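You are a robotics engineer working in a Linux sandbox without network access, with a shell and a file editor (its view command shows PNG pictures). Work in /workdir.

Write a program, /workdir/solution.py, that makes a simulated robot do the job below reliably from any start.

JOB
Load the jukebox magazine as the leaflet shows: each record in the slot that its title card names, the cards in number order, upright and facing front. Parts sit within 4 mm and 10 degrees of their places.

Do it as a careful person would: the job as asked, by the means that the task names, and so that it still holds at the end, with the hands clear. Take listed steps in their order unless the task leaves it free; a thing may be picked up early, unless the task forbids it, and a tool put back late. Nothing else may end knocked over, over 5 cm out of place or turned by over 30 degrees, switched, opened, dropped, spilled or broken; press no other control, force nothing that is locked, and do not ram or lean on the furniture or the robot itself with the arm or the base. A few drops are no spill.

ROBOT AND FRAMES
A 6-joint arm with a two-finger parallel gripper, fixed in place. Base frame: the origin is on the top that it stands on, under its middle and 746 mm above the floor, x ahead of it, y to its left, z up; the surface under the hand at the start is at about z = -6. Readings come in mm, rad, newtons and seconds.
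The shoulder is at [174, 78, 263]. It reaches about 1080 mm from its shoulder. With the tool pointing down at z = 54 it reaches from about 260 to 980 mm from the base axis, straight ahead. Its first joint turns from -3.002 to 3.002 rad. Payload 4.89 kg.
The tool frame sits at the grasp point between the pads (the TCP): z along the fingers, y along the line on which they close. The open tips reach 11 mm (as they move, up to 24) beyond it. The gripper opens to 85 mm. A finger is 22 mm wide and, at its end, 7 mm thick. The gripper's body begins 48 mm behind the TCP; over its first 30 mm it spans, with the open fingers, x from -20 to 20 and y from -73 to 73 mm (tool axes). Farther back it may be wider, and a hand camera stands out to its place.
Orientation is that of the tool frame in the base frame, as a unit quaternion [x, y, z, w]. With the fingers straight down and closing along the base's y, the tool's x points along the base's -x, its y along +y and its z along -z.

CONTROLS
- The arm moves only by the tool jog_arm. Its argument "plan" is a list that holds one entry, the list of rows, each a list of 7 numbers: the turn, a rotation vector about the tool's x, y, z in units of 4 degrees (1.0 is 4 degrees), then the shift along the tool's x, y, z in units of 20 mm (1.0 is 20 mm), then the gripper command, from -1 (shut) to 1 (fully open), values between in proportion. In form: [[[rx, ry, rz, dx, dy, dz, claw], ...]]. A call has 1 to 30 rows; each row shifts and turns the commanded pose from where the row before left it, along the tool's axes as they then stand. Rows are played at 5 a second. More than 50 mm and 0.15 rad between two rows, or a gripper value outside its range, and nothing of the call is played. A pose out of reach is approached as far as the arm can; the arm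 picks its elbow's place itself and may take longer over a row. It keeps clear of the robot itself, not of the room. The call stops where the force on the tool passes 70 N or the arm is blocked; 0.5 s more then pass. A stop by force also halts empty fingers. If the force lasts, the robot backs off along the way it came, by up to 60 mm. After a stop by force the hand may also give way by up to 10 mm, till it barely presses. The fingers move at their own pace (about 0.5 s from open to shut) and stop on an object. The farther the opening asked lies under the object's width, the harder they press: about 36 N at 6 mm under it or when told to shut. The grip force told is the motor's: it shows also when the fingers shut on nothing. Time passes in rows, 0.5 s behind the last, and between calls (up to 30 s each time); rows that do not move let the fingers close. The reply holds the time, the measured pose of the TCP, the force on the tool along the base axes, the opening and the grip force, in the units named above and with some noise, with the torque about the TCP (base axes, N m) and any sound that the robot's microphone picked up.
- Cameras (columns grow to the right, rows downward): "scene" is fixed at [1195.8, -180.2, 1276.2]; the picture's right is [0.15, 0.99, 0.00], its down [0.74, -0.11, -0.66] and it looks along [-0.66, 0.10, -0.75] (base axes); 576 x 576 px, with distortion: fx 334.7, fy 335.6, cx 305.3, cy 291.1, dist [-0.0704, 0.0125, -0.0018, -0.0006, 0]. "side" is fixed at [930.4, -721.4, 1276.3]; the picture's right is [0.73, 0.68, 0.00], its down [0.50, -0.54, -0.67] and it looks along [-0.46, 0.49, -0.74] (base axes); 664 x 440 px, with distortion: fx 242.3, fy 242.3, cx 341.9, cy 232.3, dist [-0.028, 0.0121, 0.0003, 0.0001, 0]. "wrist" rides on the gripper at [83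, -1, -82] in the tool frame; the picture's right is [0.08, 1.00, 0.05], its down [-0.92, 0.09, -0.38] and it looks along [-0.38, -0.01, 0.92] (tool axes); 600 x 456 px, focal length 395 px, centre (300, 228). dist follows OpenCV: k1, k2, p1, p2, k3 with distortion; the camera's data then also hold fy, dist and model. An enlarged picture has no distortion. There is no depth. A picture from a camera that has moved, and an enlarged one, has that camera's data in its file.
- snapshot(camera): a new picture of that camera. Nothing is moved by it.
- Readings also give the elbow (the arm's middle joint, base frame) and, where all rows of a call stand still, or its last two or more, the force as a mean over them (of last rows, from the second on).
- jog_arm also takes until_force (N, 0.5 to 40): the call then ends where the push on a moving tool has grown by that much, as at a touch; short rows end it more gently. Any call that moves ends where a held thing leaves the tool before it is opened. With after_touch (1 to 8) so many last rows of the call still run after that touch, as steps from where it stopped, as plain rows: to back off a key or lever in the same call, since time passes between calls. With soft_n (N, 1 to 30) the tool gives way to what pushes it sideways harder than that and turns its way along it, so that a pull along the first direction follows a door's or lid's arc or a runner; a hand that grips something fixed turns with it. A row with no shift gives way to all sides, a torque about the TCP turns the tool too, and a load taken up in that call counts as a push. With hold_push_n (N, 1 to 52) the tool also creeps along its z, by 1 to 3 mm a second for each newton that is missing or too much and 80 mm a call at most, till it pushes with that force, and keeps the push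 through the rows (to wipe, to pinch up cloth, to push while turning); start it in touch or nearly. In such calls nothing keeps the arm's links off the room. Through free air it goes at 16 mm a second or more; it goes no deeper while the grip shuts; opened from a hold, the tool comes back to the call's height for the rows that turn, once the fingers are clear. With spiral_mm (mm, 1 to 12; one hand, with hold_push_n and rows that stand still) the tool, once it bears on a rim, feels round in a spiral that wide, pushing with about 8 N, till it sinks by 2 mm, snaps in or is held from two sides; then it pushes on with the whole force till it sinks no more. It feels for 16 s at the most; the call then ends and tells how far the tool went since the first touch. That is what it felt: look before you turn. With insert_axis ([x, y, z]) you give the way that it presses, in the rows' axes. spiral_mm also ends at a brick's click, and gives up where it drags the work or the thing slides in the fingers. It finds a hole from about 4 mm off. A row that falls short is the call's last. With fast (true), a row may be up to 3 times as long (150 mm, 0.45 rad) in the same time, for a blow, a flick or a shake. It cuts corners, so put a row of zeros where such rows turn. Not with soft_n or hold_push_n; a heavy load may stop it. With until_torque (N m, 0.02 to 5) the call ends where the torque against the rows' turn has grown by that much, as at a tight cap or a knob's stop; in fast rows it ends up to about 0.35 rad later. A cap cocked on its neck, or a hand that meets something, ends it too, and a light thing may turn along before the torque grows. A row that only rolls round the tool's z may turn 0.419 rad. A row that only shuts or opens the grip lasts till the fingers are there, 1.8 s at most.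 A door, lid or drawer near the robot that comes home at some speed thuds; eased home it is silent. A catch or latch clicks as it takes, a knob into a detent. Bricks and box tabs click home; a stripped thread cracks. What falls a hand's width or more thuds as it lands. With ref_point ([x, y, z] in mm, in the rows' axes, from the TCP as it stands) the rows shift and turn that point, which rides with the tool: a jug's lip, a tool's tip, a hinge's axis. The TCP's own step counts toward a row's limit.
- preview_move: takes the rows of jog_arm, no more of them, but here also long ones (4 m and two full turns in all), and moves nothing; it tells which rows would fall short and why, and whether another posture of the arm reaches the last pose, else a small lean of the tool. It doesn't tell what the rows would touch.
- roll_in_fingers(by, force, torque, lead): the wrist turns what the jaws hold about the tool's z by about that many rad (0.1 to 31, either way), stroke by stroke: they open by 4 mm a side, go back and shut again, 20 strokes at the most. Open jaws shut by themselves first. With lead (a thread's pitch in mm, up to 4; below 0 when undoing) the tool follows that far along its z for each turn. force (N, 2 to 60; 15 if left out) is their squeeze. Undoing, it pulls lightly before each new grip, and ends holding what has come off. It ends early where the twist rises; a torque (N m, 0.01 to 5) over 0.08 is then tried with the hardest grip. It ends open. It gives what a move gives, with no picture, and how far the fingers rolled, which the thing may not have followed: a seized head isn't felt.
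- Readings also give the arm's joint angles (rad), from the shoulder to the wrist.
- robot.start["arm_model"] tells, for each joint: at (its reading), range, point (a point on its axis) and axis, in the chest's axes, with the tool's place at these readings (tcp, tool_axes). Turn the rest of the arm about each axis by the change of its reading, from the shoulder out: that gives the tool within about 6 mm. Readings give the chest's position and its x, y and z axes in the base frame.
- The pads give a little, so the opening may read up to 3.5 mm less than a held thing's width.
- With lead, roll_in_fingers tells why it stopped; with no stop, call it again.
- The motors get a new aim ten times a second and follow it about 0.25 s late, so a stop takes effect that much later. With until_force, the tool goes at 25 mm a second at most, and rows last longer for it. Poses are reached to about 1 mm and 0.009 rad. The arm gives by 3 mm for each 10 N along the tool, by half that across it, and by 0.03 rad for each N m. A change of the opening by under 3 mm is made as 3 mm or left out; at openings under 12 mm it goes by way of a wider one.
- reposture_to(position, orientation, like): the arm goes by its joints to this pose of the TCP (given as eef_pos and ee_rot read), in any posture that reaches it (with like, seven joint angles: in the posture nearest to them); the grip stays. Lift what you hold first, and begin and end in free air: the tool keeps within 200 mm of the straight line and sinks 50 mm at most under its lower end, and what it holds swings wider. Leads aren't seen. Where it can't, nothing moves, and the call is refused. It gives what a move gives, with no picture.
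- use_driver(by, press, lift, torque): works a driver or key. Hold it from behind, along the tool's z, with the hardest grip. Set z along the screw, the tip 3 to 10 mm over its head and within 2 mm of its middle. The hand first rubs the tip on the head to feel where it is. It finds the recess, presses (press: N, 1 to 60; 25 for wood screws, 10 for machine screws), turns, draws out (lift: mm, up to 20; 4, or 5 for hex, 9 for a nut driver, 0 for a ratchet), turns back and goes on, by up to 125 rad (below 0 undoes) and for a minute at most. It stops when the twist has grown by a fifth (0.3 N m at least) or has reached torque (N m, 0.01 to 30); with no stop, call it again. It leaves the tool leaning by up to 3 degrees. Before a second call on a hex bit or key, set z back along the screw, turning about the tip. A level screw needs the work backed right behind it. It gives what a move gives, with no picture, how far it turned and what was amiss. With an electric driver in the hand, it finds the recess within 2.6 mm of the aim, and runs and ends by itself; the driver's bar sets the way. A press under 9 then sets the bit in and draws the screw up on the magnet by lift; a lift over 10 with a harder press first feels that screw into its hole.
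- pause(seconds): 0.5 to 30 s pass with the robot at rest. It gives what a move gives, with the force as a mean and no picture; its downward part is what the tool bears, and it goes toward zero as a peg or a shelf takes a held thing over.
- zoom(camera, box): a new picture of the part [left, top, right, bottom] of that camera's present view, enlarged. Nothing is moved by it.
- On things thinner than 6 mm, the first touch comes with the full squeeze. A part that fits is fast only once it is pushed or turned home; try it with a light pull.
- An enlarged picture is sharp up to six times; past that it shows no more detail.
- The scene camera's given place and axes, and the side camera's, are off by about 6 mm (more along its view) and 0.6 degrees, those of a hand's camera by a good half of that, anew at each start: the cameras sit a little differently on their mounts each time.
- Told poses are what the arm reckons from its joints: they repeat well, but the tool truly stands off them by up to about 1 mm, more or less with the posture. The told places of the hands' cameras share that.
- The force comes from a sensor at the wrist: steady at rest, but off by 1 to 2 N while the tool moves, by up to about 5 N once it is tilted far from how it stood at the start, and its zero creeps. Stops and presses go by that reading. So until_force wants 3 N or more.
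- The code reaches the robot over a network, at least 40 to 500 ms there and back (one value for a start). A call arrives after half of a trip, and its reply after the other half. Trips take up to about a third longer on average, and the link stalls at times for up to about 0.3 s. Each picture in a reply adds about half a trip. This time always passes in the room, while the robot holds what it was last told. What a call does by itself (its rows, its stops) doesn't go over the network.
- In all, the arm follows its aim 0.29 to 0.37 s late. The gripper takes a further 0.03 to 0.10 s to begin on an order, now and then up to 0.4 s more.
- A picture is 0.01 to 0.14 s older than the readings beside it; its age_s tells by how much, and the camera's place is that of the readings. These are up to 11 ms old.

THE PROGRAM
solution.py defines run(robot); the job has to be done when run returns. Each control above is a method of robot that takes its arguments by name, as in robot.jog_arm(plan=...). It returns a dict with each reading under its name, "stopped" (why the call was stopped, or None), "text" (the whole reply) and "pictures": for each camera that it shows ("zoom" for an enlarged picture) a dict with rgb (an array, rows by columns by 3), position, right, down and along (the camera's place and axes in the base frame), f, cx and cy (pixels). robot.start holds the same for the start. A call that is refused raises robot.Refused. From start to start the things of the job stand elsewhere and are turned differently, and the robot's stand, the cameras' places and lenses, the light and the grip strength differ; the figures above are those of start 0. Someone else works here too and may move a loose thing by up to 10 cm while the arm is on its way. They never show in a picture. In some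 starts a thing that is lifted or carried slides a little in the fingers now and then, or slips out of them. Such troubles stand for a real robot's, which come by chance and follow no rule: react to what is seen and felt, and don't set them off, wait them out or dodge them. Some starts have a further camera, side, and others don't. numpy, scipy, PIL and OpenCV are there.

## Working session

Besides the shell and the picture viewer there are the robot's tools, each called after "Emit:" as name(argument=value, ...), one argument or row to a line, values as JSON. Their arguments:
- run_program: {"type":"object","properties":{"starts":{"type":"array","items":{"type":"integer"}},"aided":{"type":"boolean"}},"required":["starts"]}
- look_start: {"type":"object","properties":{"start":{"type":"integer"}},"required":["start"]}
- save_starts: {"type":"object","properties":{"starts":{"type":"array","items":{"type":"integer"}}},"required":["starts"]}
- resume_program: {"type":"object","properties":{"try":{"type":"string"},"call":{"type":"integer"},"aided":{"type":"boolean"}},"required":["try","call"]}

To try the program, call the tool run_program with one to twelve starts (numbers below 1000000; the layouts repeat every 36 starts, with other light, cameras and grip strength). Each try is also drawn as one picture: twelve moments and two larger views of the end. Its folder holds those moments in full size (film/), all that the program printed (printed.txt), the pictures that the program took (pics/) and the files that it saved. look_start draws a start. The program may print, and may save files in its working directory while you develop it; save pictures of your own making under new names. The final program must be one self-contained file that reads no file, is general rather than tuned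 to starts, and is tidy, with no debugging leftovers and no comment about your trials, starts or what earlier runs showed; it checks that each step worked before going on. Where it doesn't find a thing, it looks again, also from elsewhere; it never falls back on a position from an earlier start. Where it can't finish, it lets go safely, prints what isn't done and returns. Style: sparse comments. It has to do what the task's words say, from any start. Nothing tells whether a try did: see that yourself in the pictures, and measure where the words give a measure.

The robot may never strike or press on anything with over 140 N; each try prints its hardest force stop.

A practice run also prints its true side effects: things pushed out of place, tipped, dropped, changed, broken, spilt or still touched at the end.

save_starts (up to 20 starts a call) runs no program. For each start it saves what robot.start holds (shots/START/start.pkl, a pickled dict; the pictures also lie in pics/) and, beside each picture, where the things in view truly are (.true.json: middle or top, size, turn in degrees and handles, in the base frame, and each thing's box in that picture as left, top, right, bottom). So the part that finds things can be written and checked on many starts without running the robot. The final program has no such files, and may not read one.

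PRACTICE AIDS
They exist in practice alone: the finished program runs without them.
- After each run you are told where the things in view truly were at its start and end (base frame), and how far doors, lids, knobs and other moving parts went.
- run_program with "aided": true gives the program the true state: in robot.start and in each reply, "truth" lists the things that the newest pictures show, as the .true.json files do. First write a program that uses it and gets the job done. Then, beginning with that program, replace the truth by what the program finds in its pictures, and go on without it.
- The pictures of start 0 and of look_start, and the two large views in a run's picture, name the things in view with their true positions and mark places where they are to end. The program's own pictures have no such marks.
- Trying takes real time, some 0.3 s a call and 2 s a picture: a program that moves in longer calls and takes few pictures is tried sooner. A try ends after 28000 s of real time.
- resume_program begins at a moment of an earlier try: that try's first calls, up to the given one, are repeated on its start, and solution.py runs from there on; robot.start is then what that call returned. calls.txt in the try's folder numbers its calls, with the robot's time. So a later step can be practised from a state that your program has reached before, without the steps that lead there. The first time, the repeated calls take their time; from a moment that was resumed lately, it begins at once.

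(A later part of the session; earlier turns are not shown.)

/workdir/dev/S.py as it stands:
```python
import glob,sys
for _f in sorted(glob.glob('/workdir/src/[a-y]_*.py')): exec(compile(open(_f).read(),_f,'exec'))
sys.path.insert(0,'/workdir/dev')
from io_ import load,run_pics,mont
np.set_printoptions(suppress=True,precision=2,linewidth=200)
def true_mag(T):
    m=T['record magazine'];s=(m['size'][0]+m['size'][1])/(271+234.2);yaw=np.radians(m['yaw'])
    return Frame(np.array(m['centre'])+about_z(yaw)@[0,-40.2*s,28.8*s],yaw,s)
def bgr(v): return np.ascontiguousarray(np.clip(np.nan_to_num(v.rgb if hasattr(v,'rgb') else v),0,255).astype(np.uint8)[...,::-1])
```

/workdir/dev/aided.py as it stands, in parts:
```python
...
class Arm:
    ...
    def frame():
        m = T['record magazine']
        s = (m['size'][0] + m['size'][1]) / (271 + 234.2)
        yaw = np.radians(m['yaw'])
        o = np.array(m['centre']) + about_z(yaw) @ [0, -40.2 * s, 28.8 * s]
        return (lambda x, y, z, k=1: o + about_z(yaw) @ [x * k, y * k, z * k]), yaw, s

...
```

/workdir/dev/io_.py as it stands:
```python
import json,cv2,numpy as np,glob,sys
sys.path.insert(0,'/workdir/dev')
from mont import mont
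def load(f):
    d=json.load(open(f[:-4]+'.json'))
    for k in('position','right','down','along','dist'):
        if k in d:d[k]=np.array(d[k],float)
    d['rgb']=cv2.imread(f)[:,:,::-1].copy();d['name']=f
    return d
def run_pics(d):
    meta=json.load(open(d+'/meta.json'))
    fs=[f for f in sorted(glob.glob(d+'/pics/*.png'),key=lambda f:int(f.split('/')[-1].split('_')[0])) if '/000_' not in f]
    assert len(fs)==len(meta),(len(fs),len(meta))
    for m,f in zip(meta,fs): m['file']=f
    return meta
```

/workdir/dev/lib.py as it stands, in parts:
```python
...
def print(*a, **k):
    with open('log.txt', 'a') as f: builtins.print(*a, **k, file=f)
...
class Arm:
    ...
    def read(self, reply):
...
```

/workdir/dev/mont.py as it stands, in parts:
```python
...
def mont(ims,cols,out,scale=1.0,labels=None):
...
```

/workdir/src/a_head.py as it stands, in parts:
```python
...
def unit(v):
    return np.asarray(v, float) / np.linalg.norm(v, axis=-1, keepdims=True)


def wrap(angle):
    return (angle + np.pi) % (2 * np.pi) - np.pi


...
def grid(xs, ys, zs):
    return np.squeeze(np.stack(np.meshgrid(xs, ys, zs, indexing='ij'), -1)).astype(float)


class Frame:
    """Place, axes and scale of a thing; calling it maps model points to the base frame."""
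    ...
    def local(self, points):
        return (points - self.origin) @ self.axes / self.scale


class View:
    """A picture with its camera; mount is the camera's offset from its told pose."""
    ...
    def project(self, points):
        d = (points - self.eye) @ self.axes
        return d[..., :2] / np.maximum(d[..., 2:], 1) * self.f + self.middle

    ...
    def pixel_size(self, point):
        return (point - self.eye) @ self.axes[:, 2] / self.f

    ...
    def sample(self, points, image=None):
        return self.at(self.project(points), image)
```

```bash
cd /workdir && cat > src/c_rec.py <<'EOF'

class Outline:
    """Edge of a flat part in its own frame (x along it, y through it, z up), with outward normals."""

    def __init__(self, points, normals, thickness):
        self.points, self.normals, self.thickness = points, normals, thickness
        self.tangents = np.cross(normals, [0, 1, 0])

    def part(self, keep):
        return Outline(self.points[keep], self.normals[keep], self.thickness)

    def silhouette(self, frame, view):
        sight = frame.local(view.eye) - self.points
        side = -np.sign(sight[:, 1] * (sight * self.normals).sum(1))
        return self.points + np.outer(side, [0, self.thickness / 2, 0])


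RECORD_RADIUS = 87.0
RECORD_HEIGHT = 40.5


def record_outline(angles):
    normals = np.column_stack([np.sin(angles), 0 * angles, np.cos(angles)])
    return Outline(RECORD_RADIUS * normals, normals, 2.0)


RECORD_TOP = record_outline(np.linspace(-1.5, 1.5, 61))


def tint(rgb):
    """Colour in which shading counts for little."""
    logs = np.log(rgb + 15)
    return logs - 0.7 * logs.mean(-1, keepdims=True)


def hue(rgb):
    r, g, b = np.moveaxis(rgb, -1, 0)
    return np.arctan2(np.sqrt(3) * (g - b), 2 * r - g - b)


def edge_field(view, blur):
    """Colour edges as vectors of their doubled angle, about 1 long where they are clear."""
    gy, gx = np.gradient(cv2.GaussianBlur(tint(view.rgb), (0, 0), 1), axis=(0, 1))
    field = np.dstack([(gx * gx - gy * gy).sum(2), (2 * gx * gy).sum(2)])
    return cv2.GaussianBlur(field / ((gx * gx + gy * gy).sum(2, keepdims=True) + 0.003), (0, 0), blur)


def edge_support(view, field, points, tangents):
    pixels = view.project(points)
    du, dv = np.moveaxis(unit(view.project(points + tangents) - pixels), -1, 0)
    a, b = np.moveaxis(np.nan_to_num(view.at(pixels, field)), -1, 0)
    return a * (dv * dv - du * du) - b * 2 * du * dv


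def fit_outline(views, outline, frame, slack, reaches=(4, 2.5, 1.5, 1.5)):
    """Pulls a part's frame onto the colour edges; slack bounds its shift (mm) and turn (rad) per axis.

    Gives the frame and the share of the outline that lies on edges.
    """
    images = [tint(cv2.GaussianBlur(view.rgb, (0, 0), 0.7)) for view in views]

    def moved(x):
        return Frame(frame.origin + frame.axes @ x[:3], frame.axes @ Rot.from_rotvec(x[3:]).as_matrix(), frame.scale)

    def edges(view, image, now, reach):
        points, mm = outline.silhouette(now, view), 1 / view.pixel_size(now.origin)
        pixels = view.project(now(points))
        across = unit(view.project(now(points + outline.tangents)) - pixels)[:, ::-1] * [1, -1]
        steps = np.arange(-reach * mm - 2, reach * mm + 2, 0.25)
        line = pixels[:, None] + steps[:, None] * across[:, None]
        strength, slope = (np.linalg.norm(np.nan_to_num(p[:, 6:] - p[:, :-6]), axis=2) for p in (view.at(line, image), view.at(line)))
        steps = steps[3:-3]
        near = steps[(strength * np.exp(-0.5 * (steps / steps[0]) ** 2)).argmax(1)]
        weights = slope ** 2 * (abs(steps - near[:, None]) < 2) + 1e-9
        found = pixels + across * ((weights @ steps) / weights.sum(1))[:, None]
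        clear = strength.max(1) > 0.05
        return view, points[clear], found[clear], across[clear] / mm

    def gaps(x):
        return np.concatenate([((v.project(moved(x)(p).reshape(-1, 3)) - q) * n).sum(1) for v, p, q, n in seen])

    x = np.zeros(6)
    for reach in reaches:
        seen = [edges(view, image, moved(x), reach) for view, image in zip(views, images)]
        for _ in range(3):
            weights = 1 / np.hypot(1, gaps(x) / (0.25 * reach))
            x = least_squares(lambda x: np.r_[gaps(x) * weights, x / slack], x, x_scale=slack).x
    return moved(x), (abs(gaps(x)) < 0.8).sum() / len(outline.points) / len(views)


def find_records(views, magazine):
    """Frames of the records that stand side by side, faces to the front, left of the magazine."""
    fields = [edge_field(view, 1.5 / view.pixel_size(magazine(-270, 20, 100))) for view in views]
    arc = record_outline(np.linspace(-1.3, 1.3, 11))
    centres = magazine(grid(np.arange(-380, -170, 3.0), np.arange(-220, 260, 2.5), RECORD_HEIGHT))
    best = 0, []
    for yaw in magazine.yaw + np.radians(np.arange(-39, 40, 3)):
        turned = Frame(np.zeros(3), yaw, magazine.scale)
        points = centres[:, :, None] + turned(arc.points)
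        score = sum(edge_support(v, f, points, turned(arc.tangents)).mean(2) for v, f in zip(views, fields))
        total, frames = 0, []
        for _ in range(6):
            centre = centres[np.unravel_index(score.argmax(), score.shape)]
            total += score.max()
            frames.append(Frame(centre, yaw, magazine.scale))
            score[abs(frames[-1].local(centres)[..., 1]) < 30] = 0
        best = max(best, (total, frames), key=lambda entry: entry[0])
    return [fit_outline(views, RECORD_TOP, frame, [5, 5, 2, 0.01, 1e-4, 0.05]) for frame in best[1]]


def record_colour(views, frame):
    view = max(views, key=lambda view: abs(unit(frame.local(view.eye))[1]))
    return np.nanmedian(view.sample(frame(0.96 * RECORD_TOP.points[15:-15])), axis=0)

EOF
cat > dev/t3.py <<'EOF'
from S import *
import time,pickle
cal=pickle.load(open('cal.pkl','rb'));ims=[]
for d,(o,yaw,s,mount) in cal.items():
    F=Frame(o,yaw,s);ms=run_pics(d)
    mm=[m for m in ms if m['tag'] in('rec1','rec2')]
    V=[View(load(m['file']),mount) for m in mm];T=mm[-1]['truth']
    t=time.time();R=find_records(V,F);print(d,time.time()-t)
    for f,q in R:
        n,t=min(((n,t) for n,t in T.items() if n.endswith(' record')),key=lambda nt:np.linalg.norm(nt[1]['centre']-f.origin))
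        c=record_colour(V,f)
        print('  ',n[:3],f.local(np.array(t['centre'])),np.degrees(wrap(2*(f.yaw-np.radians(t['yaw'])))/2).round(1),np.degrees(f.axes[2,1]).round(1),t['tilt'],round(q,2),c.round(),np.degrees(hue(c)).round(),F.local(f.origin)[2].round(1))
    for v in V:
        im=bgr(v)
        for f,q in R:
            for p in v.project(f(RECORD_TOP.silhouette(f,v)))[::2]: cv2.circle(im,tuple(np.round(p*16).astype(int)),12,(255,255,0),-1,cv2.LINE_AA,4)
        ims.append(im)
mont(ims,4,'m1.png',0.62)
EOF
cd dev && python3 t3.py
```

```text
/workdir/runs/008_start0 1.1928815841674805
   ora [-0.18  0.97 -1.01] -0.1 -0.7 89 0.8 [135.  50.  20.] 15.0 41.5
   yel [ 0.12 -0.17 -0.34] 0.1 0.4 90 0.93 [150. 121.  42.] 45.0 40.8
   blu [-0.29  0.56 -0.88] -0.0 0.0 90 0.99 [ 43.  63. 109.] -137.0 41.4
   red [-0.22  0.36 -0.47] 0.0 -0.0 90 0.9 [89. 25. 43.] -16.0 41.0
   pur [ 0.04  0.74 -0.92] 0.1 0.1 90 0.98 [ 83.  69. 119.] -104.0 41.4
   gre [ 0.13  0.56 -0.4 ] -0.0 0.3 90 0.85 [34. 66. 30.] 114.0 40.9
/workdir/runs/009_start13 1.0741825103759766
   ora [ 1.13 -1.2   2.53] -0.4 0.6 90 0.88 [149.  72.  19.] 24.0 40.3
   yel [ 1.98 -0.59  2.36] 0.3 0.1 90 0.92 [107.  90.  40.] 46.0 40.5
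   blu [ 0.68 -0.02  1.62] 0.1 0.0 90 1.0 [ 50.  65. 117.] -132.0 41.2
   red [ 0.42 -0.44  2.4 ] 0.1 -0.0 90 0.86 [104.  31.  29.] 2.0 40.4
   pur [0.57 0.42 1.71] 0.2 0.0 90 0.98 [76. 62. 92.] -93.0 41.1
   gre [ 1.25 -0.69  2.74] 0.2 0.3 90 0.84 [40. 78. 46.] 128.0 40.1
/workdir/runs/009_start18 1.0654878616333008
   ora [ 0.   -1.4   3.06] 0.8 0.3 90 0.66 [204.  75.  23.] 16.0 39.4
   yel [ 0.55 -0.95  2.36] 0.2 0.5 91 0.75 [156. 114.  41.] 38.0 40.1
   pur [-0.92 -0.88  2.12] -0.1 -0.4 90 0.98 [ 88.  65. 115.] -92.0 40.3
   blu [-1.09 -0.8   1.99] -0.1 0.2 90 0.99 [ 74.  87. 153.] -129.0 40.4
   red [-0.25 -0.82  2.22] -0.1 0.1 90 0.98 [151.  37.  46.] -4.0 40.2
   gre [-0.79  0.05  2.41] -0.2 0.3 90 0.91 [49. 94. 47.] 119.0 40.0
/workdir/runs/009_start2 1.2027521133422852
   ora [-0.22 -0.28  0.48] -0.5 -0.1 90 0.83 [138.  56.  26.] 15.0 41.0
   yel [-0.71 -0.4   1.18] -0.4 0.2 90 0.98 [119.  91.  35.] 41.0 40.3
   blu [-0.25  0.2   0.73] -0.5 0.1 90 0.98 [40. 60. 93.] -142.0 40.7
   red [-0.1   0.42  1.21] -0.5 -0.1 90 0.88 [94. 25. 37.] -9.0 40.3
   pur [-0.15  0.31  0.94] -0.5 -0.5 90 0.96 [64. 52. 81.] -96.0 40.5
   gre [-0.21 -0.29  0.98] -0.6 -0.2 90 0.85 [36. 73. 32.] 115.0 40.5
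/workdir/runs/009_start3 1.0805931091308594
   yel [ 1.61 -1.34  1.2 ] 0.2 0.4 90 0.97 [201. 118.  52.] 26.0 40.5
   pur [ 1.02 -1.62  0.4 ] 0.1 0.2 90 0.91 [101.  47. 102.] -61.0 41.3
   ora [ 0.9  -1.13  0.89] 0.2 -0.0 90 0.92 [169.  89.  69.] 11.0 40.8
   red [ 1.1  -0.5   0.72] 0.2 0.2 90 0.93 [161.  42.  55.] -6.0 41.0
   blu [ 1.29 -0.59  0.61] 0.1 0.1 90 0.96 [ 85.  90. 129.] -125.0 41.1
   gre [ 0.89 -1.5   1.02] 0.1 -0.2 90 0.83 [ 52. 104.  59.] 127.0 40.7
/workdir/runs/009_start34 1.1297342777252197
   yel [-0.79  0.02  0.58] -0.7 -0.2 90 0.75 [162. 116.  26.] 41.0 41.1
   blu [-0.88 -0.3   0.57] -0.7 -0.2 90 0.97 [ 41.  70. 121.] -141.0 41.1
   ora [ 0.68 -1.34  1.62] -0.4 0.1 90 0.93 [116.  61.  45.] 12.0 40.1
   red [ 0.14 -0.76  1.66] -0.7 0.2 90 0.9 [102.  30.  43.] -10.0 40.0
   pur [-0.7  -0.72  0.87] -0.6 -0.2 90 0.94 [73. 62. 97.] -103.0 40.8
   gre [ 0.43 -0.22  1.69] -0.7 0.3 90 0.89 [40. 91. 40.] 120.0 40.0
```

View /workdir/dev/m1.png

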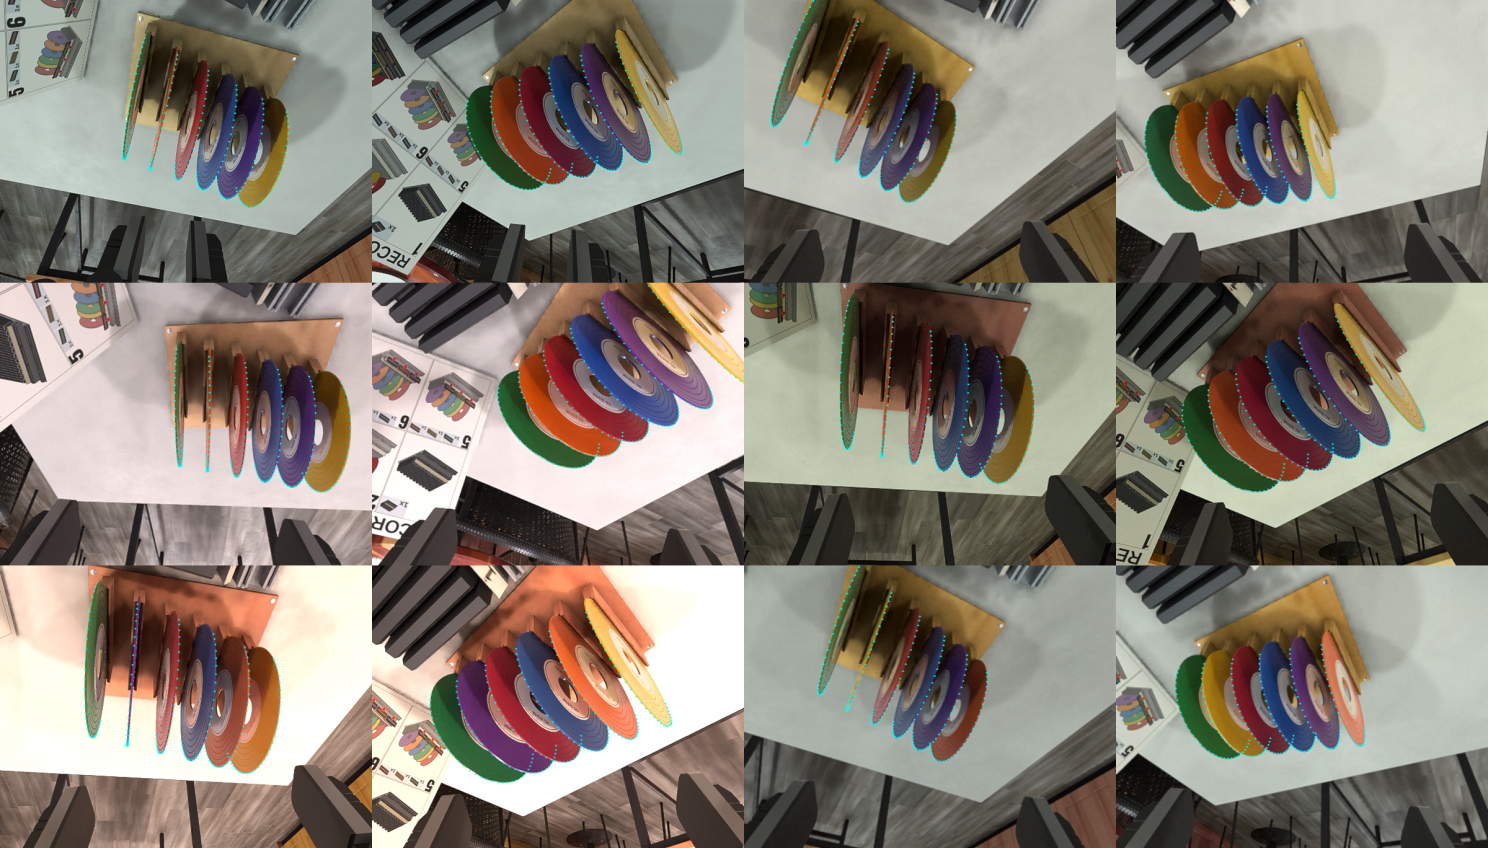

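```bash
cd /workdir && cat > src/d_card.py <<'EOF'

CARD = np.array([80.0, 3.0, 38.0])


def card_outline():
    xs, zs = np.linspace(-37, 37, 25), np.linspace(-16, 16, 17)
    points = np.vstack([grid(xs, 0, 19), grid(xs, 0, -19), grid(40, 0, zs), grid(-40, 0, zs)])
    return Outline(points, np.trunc(2 * points / CARD), CARD[1])


CARD_EDGE = card_outline()
CARD_TOP = CARD_EDGE.part(CARD_EDGE.points[:, 2] > -3)
EOF
cat > dev/t4.py <<'EOF'
from S import *
import time,pickle
cal=pickle.load(open('cal.pkl','rb'));ims=[]
for d,(o,yaw,s,mount) in list(cal.items())[:5:2]:
    F=Frame(o,yaw,s);ms=run_pics(d)
    mm=[m for m in ms if m['tag'] in('card1','card2','card3')]
    V=[View(load(m['file']),mount) for m in mm];T=mm[-1]['truth']
    for n,t in T.items():
        if not n.endswith('card'): continue
        f=Frame(np.r_[t['centre'][:2],F(0,0,-33.8)[2]],np.radians(t['yaw']),s)
        f,q=fit_outline(V,CARD_TOP,f,[3,3,2,0.03,1e-4,0.03],(2,1.5,1.5))
        print(n[:3],f.local(np.array(t['centre'])),round(q,2),F.local(f.origin)[2].round(1),np.degrees(f.axes[2,1]).round(1),t['tilt'])
        im=bgr(V[1].sample(f(grid(np.arange(-45,45,.25),-1.5,np.arange(24,-24,-.25)))).transpose(1,0,2))
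        for x in range(-40,41,10):
            for z in range(-20,21,10): cv2.drawMarker(im,((x+45)*4,(24-z)*4),(255,255,0),cv2.MARKER_CROSS,3)
        ims.append(im)
    v=View(load([m for m in ms if m['tag']=='magD'][0]['file']),mount)
    dn=unit([0,-12,-18.9])
    for x0 in(-130,30):
        P=grid(np.arange(x0,x0+90,.25),0,0)[None]+np.arange(-10,38,.25)[:,None,None]*dn
        ims.append(bgr(v.sample(F(P))))
mont(ims,4,'m1.png',1)
EOF
cd dev && python3 t4.py
```

```text
red [ 0.07 -0.52 -0.36] 0.82 -34.3 0.2 0
yel [ 0.31  0.45 -1.07] 0.93 -33.6 0.4 0
gre [-0.11  0.45 -0.38] 0.82 -34.2 0.3 0
blu [-0.46  0.12 -0.33] 1.0 -34.3 0.5 0
ora [-0.24  0.39  1.44] 0.76 -36.1 0.3 0
pur [-0.25  0.13 -1.03] 1.0 -33.6 0.9 0
red [-0.69 -0.57  2.31] 0.62 -35.1 0.2 0
yel [-0.82 -0.62  1.73] 0.73 -34.5 -0.7 0
gre [-0.73 -0.8   1.61] 0.86 -34.4 0.1 0
blu [-0.67 -0.34  1.63] 0.79 -34.5 -0.4 0
ora [-0.34  0.94  2.59] 0.85 -35.4 0.4 0
pur [-1.08 -1.32  1.73] 0.82 -34.5 0.1 0
red [ 1.22 -0.67  1.34] 0.88 -34.2 0.1 0
yel [ 0.82 -0.45  1.  ] 0.93 -33.8 0.3 0
gre [ 1.09 -0.51  0.79] 0.99 -33.6 0.6 0
blu [ 0.85 -0.46  1.51] 1.0 -34.3 0.2 0
ora [ 0.89 -0.01  2.07] 0.56 -34.9 0.3 0
pur [ 0.99 -0.66  0.53] 0.99 -33.3 0.7 0
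```

View /workdir/dev/m1.png

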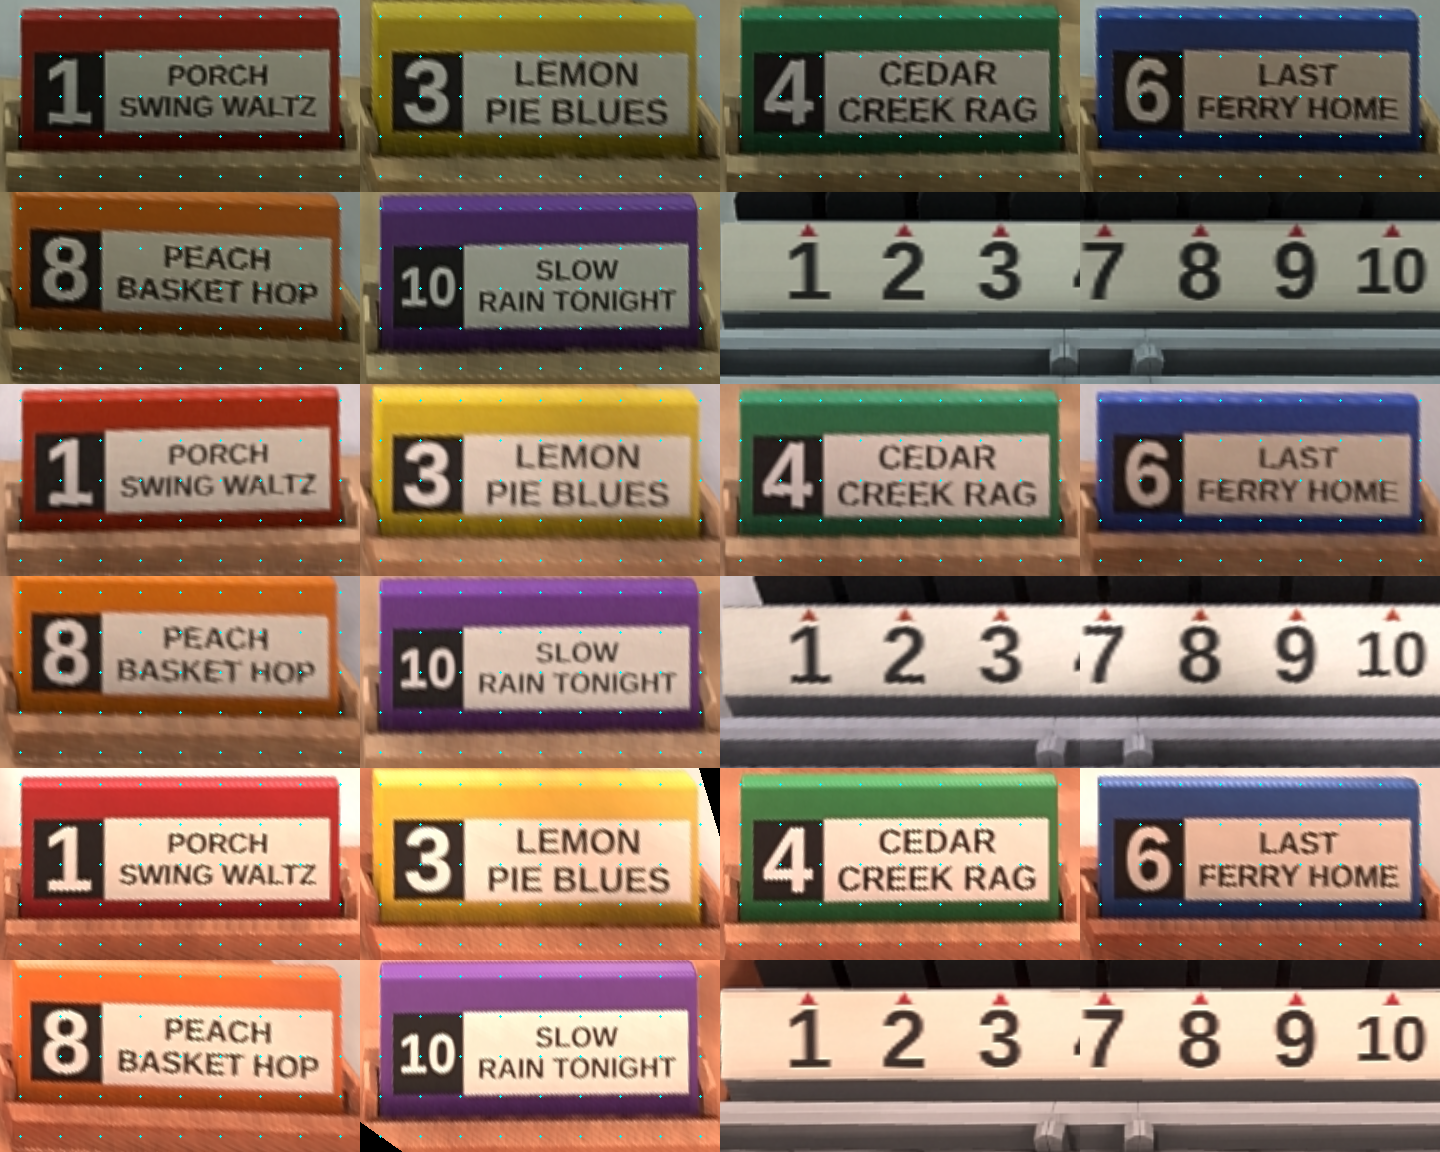

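```bash
cd /workdir && python3 - <<'EOF'
import re
s=open('src/c_rec.py').read()
s=s.replace("""        self.points, self.normals, self.thickness = points, normals, thickness
""","""        self.points, self.normals = points, normals
        self.thickness = np.broadcast_to(thickness, len(points))
""").replace("self.normals[keep], self.thickness)","self.normals[keep], self.thickness[keep])").replace("np.outer(side, [0, self.thickness / 2, 0])","np.outer(side * self.thickness, [0, 0.5, 0])")
open('src/c_rec.py','w').write(s)
EOF
cat > src/d_card.py <<'EOF'

CARD = np.array([80.0, 3.0, 38.0])
CARD_HEIGHT = -33.8
FACE = -CARD[1] / 2


def card_outline():
    """The card's rim, then the edges of the number box and title label printed on its face."""
    xs, zs = np.linspace(-1, 1, 21), np.linspace(-1, 1, 9)
    lines = [(grid(37 * xs, 0, 19 * side), [0, 0, side], CARD[1]) for side in (1, -1)]
    lines += [(grid(40 * side, 0, 16 * zs), [side, 0, 0], CARD[1]) for side in (1, -1)]
    lines += [(grid(35 * xs, FACE, z), [0, 0, 1], 0) for z in (11.1, -9.1)]
    lines += [(grid(x, FACE, 1 + 8 * zs), [1, 0, 0], 0) for x in (-37.3, -19.3, 37.3)]
    points, normals, thickness = zip(*lines)
    counts = [len(line) for line in points]
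    return Outline(np.vstack(points), np.repeat(normals, counts, 0), np.repeat(thickness, counts))


CARD_EDGES = card_outline()
CARD_STANDING = CARD_EDGES.part((CARD_EDGES.points[:, 2] > -3) | (CARD_EDGES.thickness == 0))
CARD_BAND = grid(np.linspace(-35, 35, 8), FACE, 15.5)
CARD_LABEL = grid(np.linspace(-15, 34, 5), FACE, [-6, 8]).reshape(-1, 3)
CARD_BOX = grid([-35.5, -21.5], FACE, [-5, 7]).reshape(-1, 3)


def whiteness(view):
    return np.log(cv2.GaussianBlur(view.rgb.min(2), (0, 0), 1) + 15)


def print_support(view, white, centres, turned):
    """How well a light label stands out from the number box and the coloured band at these places."""
    label, band, box = (np.sort(view.sample(centres[..., None, :] + turned(points), white), -1)
                        for points in (CARD_LABEL, CARD_BAND, CARD_BOX))
    contrast = np.minimum(label[..., 2] - band[..., -2], label[..., 2] - box[..., -2])
    return np.nan_to_num(np.clip(contrast / 0.5, -1, 1))


def find_cards(view, centres, yaws, scale, count):
    """Scored frames of upright cards that face the camera from among these places."""
    field, white = edge_field(view, 1.2), whiteness(view)
    centres, outline, found = centres.reshape(-1, 3), CARD_STANDING.part(slice(None, None, 2)), []
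    for yaw in yaws:
        turned = Frame(np.zeros(3), yaw, scale)
        score = print_support(view, white, centres, turned)
        likely = np.argsort(-score)[:600]
        points = centres[likely, None] + turned(outline.points)
        score = score[likely] / 2 + edge_support(view, field, points, turned(outline.tangents)).mean(1)
        found += [(s, centre, yaw) for s, centre in zip(score, centres[likely])]
    cards = []
    for score, centre, yaw in sorted(found, key=lambda entry: -entry[0]):
        if score < 0.3 or len(cards) == count:
            break
        if all((abs(card.local(centre)[:2]) > [70, 25]).any() for card, _ in cards):
            cards.append((Frame(centre, yaw, scale), score))
    return cards


def card_colour(views, card):
    return np.nanmedian([view.sample(card(CARD_BAND)) for view in views], axis=(0, 1))


def strip_figures(view, magazine):
    """The strip's ten numbers, each at a few sizes, as patterns for reading the cards."""
    slope = np.array([[1, 0, 0], [0, 0, 0], unit([0, 12, 18.9])])
    patch = grid(np.arange(-7.5, 7.5, 0.4), 0, np.arange(-8.4, 8.4, 0.4))
    sizes = [(1.06, 1.12, 1.18)] * 9 + [(0.81, 0.86, 0.91)]
    return [[np.nan_to_num(-view.sample(magazine(mark + (patch / size - [0, 0, 10.3]) @ slope))[..., 0]) for size in some]
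            for mark, some in zip(MARKS, sizes)]


def number_scores(views, card, figures):
    box = card(grid(np.arange(-38.5, -18, 0.4), FACE, np.arange(-11, 13, 0.4)))
    patches = [np.nan_to_num(view.sample(box)[..., 1]) for view in views]
    return np.array([max(cv2.matchTemplate(patch, figure, cv2.TM_CCOEFF_NORMED).max() for figure in sizes for patch in patches)
                     for sizes in figures])

EOF
cat > dev/t4.py <<'EOF'
from S import *
import time,pickle
cal=pickle.load(open('cal.pkl','rb'));ims=[]
for d,(o,yaw,s,mount) in list(cal.items()):
    F=Frame(o,yaw,s);ms=run_pics(d)
    mm=[m for m in ms if m['tag'] in('card1','card2','card3')]
    V=[View(load(m['file']),mount) for m in mm];T=mm[-1]['truth']
    fig=strip_figures(View(load([m for m in ms if m['tag']=='magD'][0]['file']),mount),F)
    t0=time.time()
    C=find_cards(V[0],F(grid(np.arange(160,420,2.),np.arange(-170,250,1.5),CARD_HEIGHT)),np.radians(T['red title card']['yaw']+np.array([-4,-1,2])),s,8)
    print(d,time.time()-t0)
    for f,sc in C:
        f,q=fit_outline(V,CARD_STANDING,f,[3,3,2,0.03,0.01,0.03],(2,1.5,1))
        n,t=min(((n,t) for n,t in T.items() if n.endswith(' card')),key=lambda nt:np.linalg.norm(nt[1]['centre']-f.origin))
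        ns=number_scores(V[1:],f,fig);c=card_colour(V[1:],f)
        print(n[:3],round(sc,2),f.local(np.array(t['centre'])),round(q,2),F.local(f.origin)[2].round(1),np.degrees(f.axes[2,1]).round(1),t['tilt'],ns.argmax()+1,np.sort(ns)[-2:],np.degrees(hue(c)).round())
EOF
cd dev && python3 t4.py
```

```text
/workdir/runs/008_start0 0.18312597274780273
red 1.27 [ 0.02  0.17 -1.23] 0.87 -33.4 0.5 0 1 [0.63 0.95] 9.0
ora 1.23 [-0.29  0.21 -1.  ] 0.89 -33.6 0.4 0 8 [0.83 0.95] 27.0
blu 1.21 [-0.31  0.83 -1.13] 0.95 -33.5 0.6 0 6 [0.83 0.97] -135.0
yel 1.2 [ 0.41  0.57 -1.08] 0.95 -33.5 0.1 0 3 [0.81 0.95] 50.0
pur 1.19 [-0.18  0.7  -1.5 ] 0.96 -33.1 0.2 0 10 [0.36 0.77] -82.0
gre 1.17 [-0.15  1.15 -1.33] 0.89 -33.3 0.5 0 4 [0.59 0.95] 130.0
pur 0.33 [-22.56 -26.15   0.16] 0.27 -35.8 -2.3 0 10 [0.14 0.38] 43.0
/workdir/runs/009_start13 0.1860361099243164
blu 1.24 [0.48 0.75 1.36] 0.87 -32.9 -0.1 0 6 [0.84 0.95] -137.0
red 1.24 [1.14 0.49 1.23] 0.86 -32.8 -0.1 0 1 [0.67 0.95] 1.0
ora 1.18 [1.16 0.16 1.56] 0.92 -33.2 -0.6 0 8 [0.82 0.95] 19.0
gre 1.16 [0.87 0.08 1.12] 0.88 -32.7 -0.1 0 4 [0.62 0.96] 121.0
yel 1.11 [0.76 0.88 1.61] 0.94 -33.2 -0.7 0 3 [0.83 0.94] 43.0
pur 1.03 [0.53 0.83 0.9 ] 0.87 -32.5 -0.6 0 10 [0.41 0.82] -81.0
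/workdir/runs/009_start18 0.1776719093322754
red 1.25 [-1.12 -0.38  1.01] 0.82 -33.8 -0.3 0 1 [0.63 0.95] 10.0
ora 1.2 [-1.2  -0.56  1.16] 0.82 -34.0 -0.5 0 8 [0.83 0.93] 25.0
pur 1.19 [-1.27 -1.2   1.65] 0.91 -34.5 -0.3 0 10 [0.4 0.8] -65.0
gre 1.18 [-0.79 -0.53  1.28] 0.9 -34.1 -0.1 0 4 [0.6  0.95] 130.0
blu 1.18 [-0.75  0.    1.01] 0.82 -33.8 -0.2 0 6 [0.83 0.93] -127.0
yel 1.17 [-0.82 -0.47  1.45] 0.86 -34.3 -0.6 0 3 [0.81 0.93] 45.0
/workdir/runs/009_start2 0.1631155014038086
red 1.3 [ 0.27 -0.62 -1.  ] 0.92 -32.1 0.6 0 1 [0.64 0.95] -2.0
yel 1.28 [-0.3   0.14 -0.69] 0.9 -32.4 0.3 0 3 [0.81 0.95] 42.0
blu 1.26 [-0.23 -0.82 -0.85] 0.93 -32.2 0.5 0 6 [0.84 0.94] -143.0
gre 1.24 [-0.27 -0.47 -1.18] 0.91 -31.9 0.5 0 4 [0.59 0.96] 116.0
ora 1.24 [ 0.26  0.13 -0.74] 0.85 -32.3 0.6 0 8 [0.82 0.95] 17.0
pur 1.18 [ 0.1  -0.48 -1.18] 0.93 -31.9 0.3 0 10 [0.38 0.8 ] -76.0
/workdir/runs/009_start3 0.1694507598876953
red 1.26 [ 1.28 -0.1   0.65] 0.91 -33.5 -0.0 0 1 [0.65 0.95] 1.0
blu 1.2 [0.86 0.08 0.89] 0.95 -33.7 0.0 0 6 [0.84 0.96] -133.0
yel 1.18 [ 0.95 -0.06  0.55] 0.95 -33.4 -0.2 0 3 [0.82 0.95] 41.0
pur 1.18 [ 1.17 -0.11 -0.11] 0.94 -32.7 0.0 0 10 [0.39 0.83] -54.0
gre 1.17 [ 1.28 -0.04  0.23] 0.92 -33.0 0.2 0 4 [0.58 0.95] 106.0
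ora 1.17 [1.01 0.15 0.56] 0.9 -33.4 0.0 0 8 [0.84 0.96] 17.0
/workdir/runs/009_start34 0.18147015571594238
red 1.2 [ 0.68 -0.43 -0.96] 0.83 -32.7 0.4 0 1 [0.7  0.95] -3.0
gre 1.17 [ 0.69  0.74 -1.37] 0.88 -32.3 0.0 0 4 [0.64 0.95] 118.0
blu 1.16 [ 0.5  -0.2  -1.05] 0.86 -32.6 0.2 0 6 [0.84 0.93] -140.0
pur 1.13 [ 0.59  0.61 -1.57] 0.9 -32.1 -0.3 0 10 [0.41 0.81] -86.0
ora 1.12 [ 0.45  0.69 -1.08] 0.82 -32.6 -0.1 0 8 [0.83 0.94] 17.0
yel 1.05 [ 0.32  0.55 -0.91] 0.86 -32.7 -0.2 0 3 [0.82 0.93] 43.0
```

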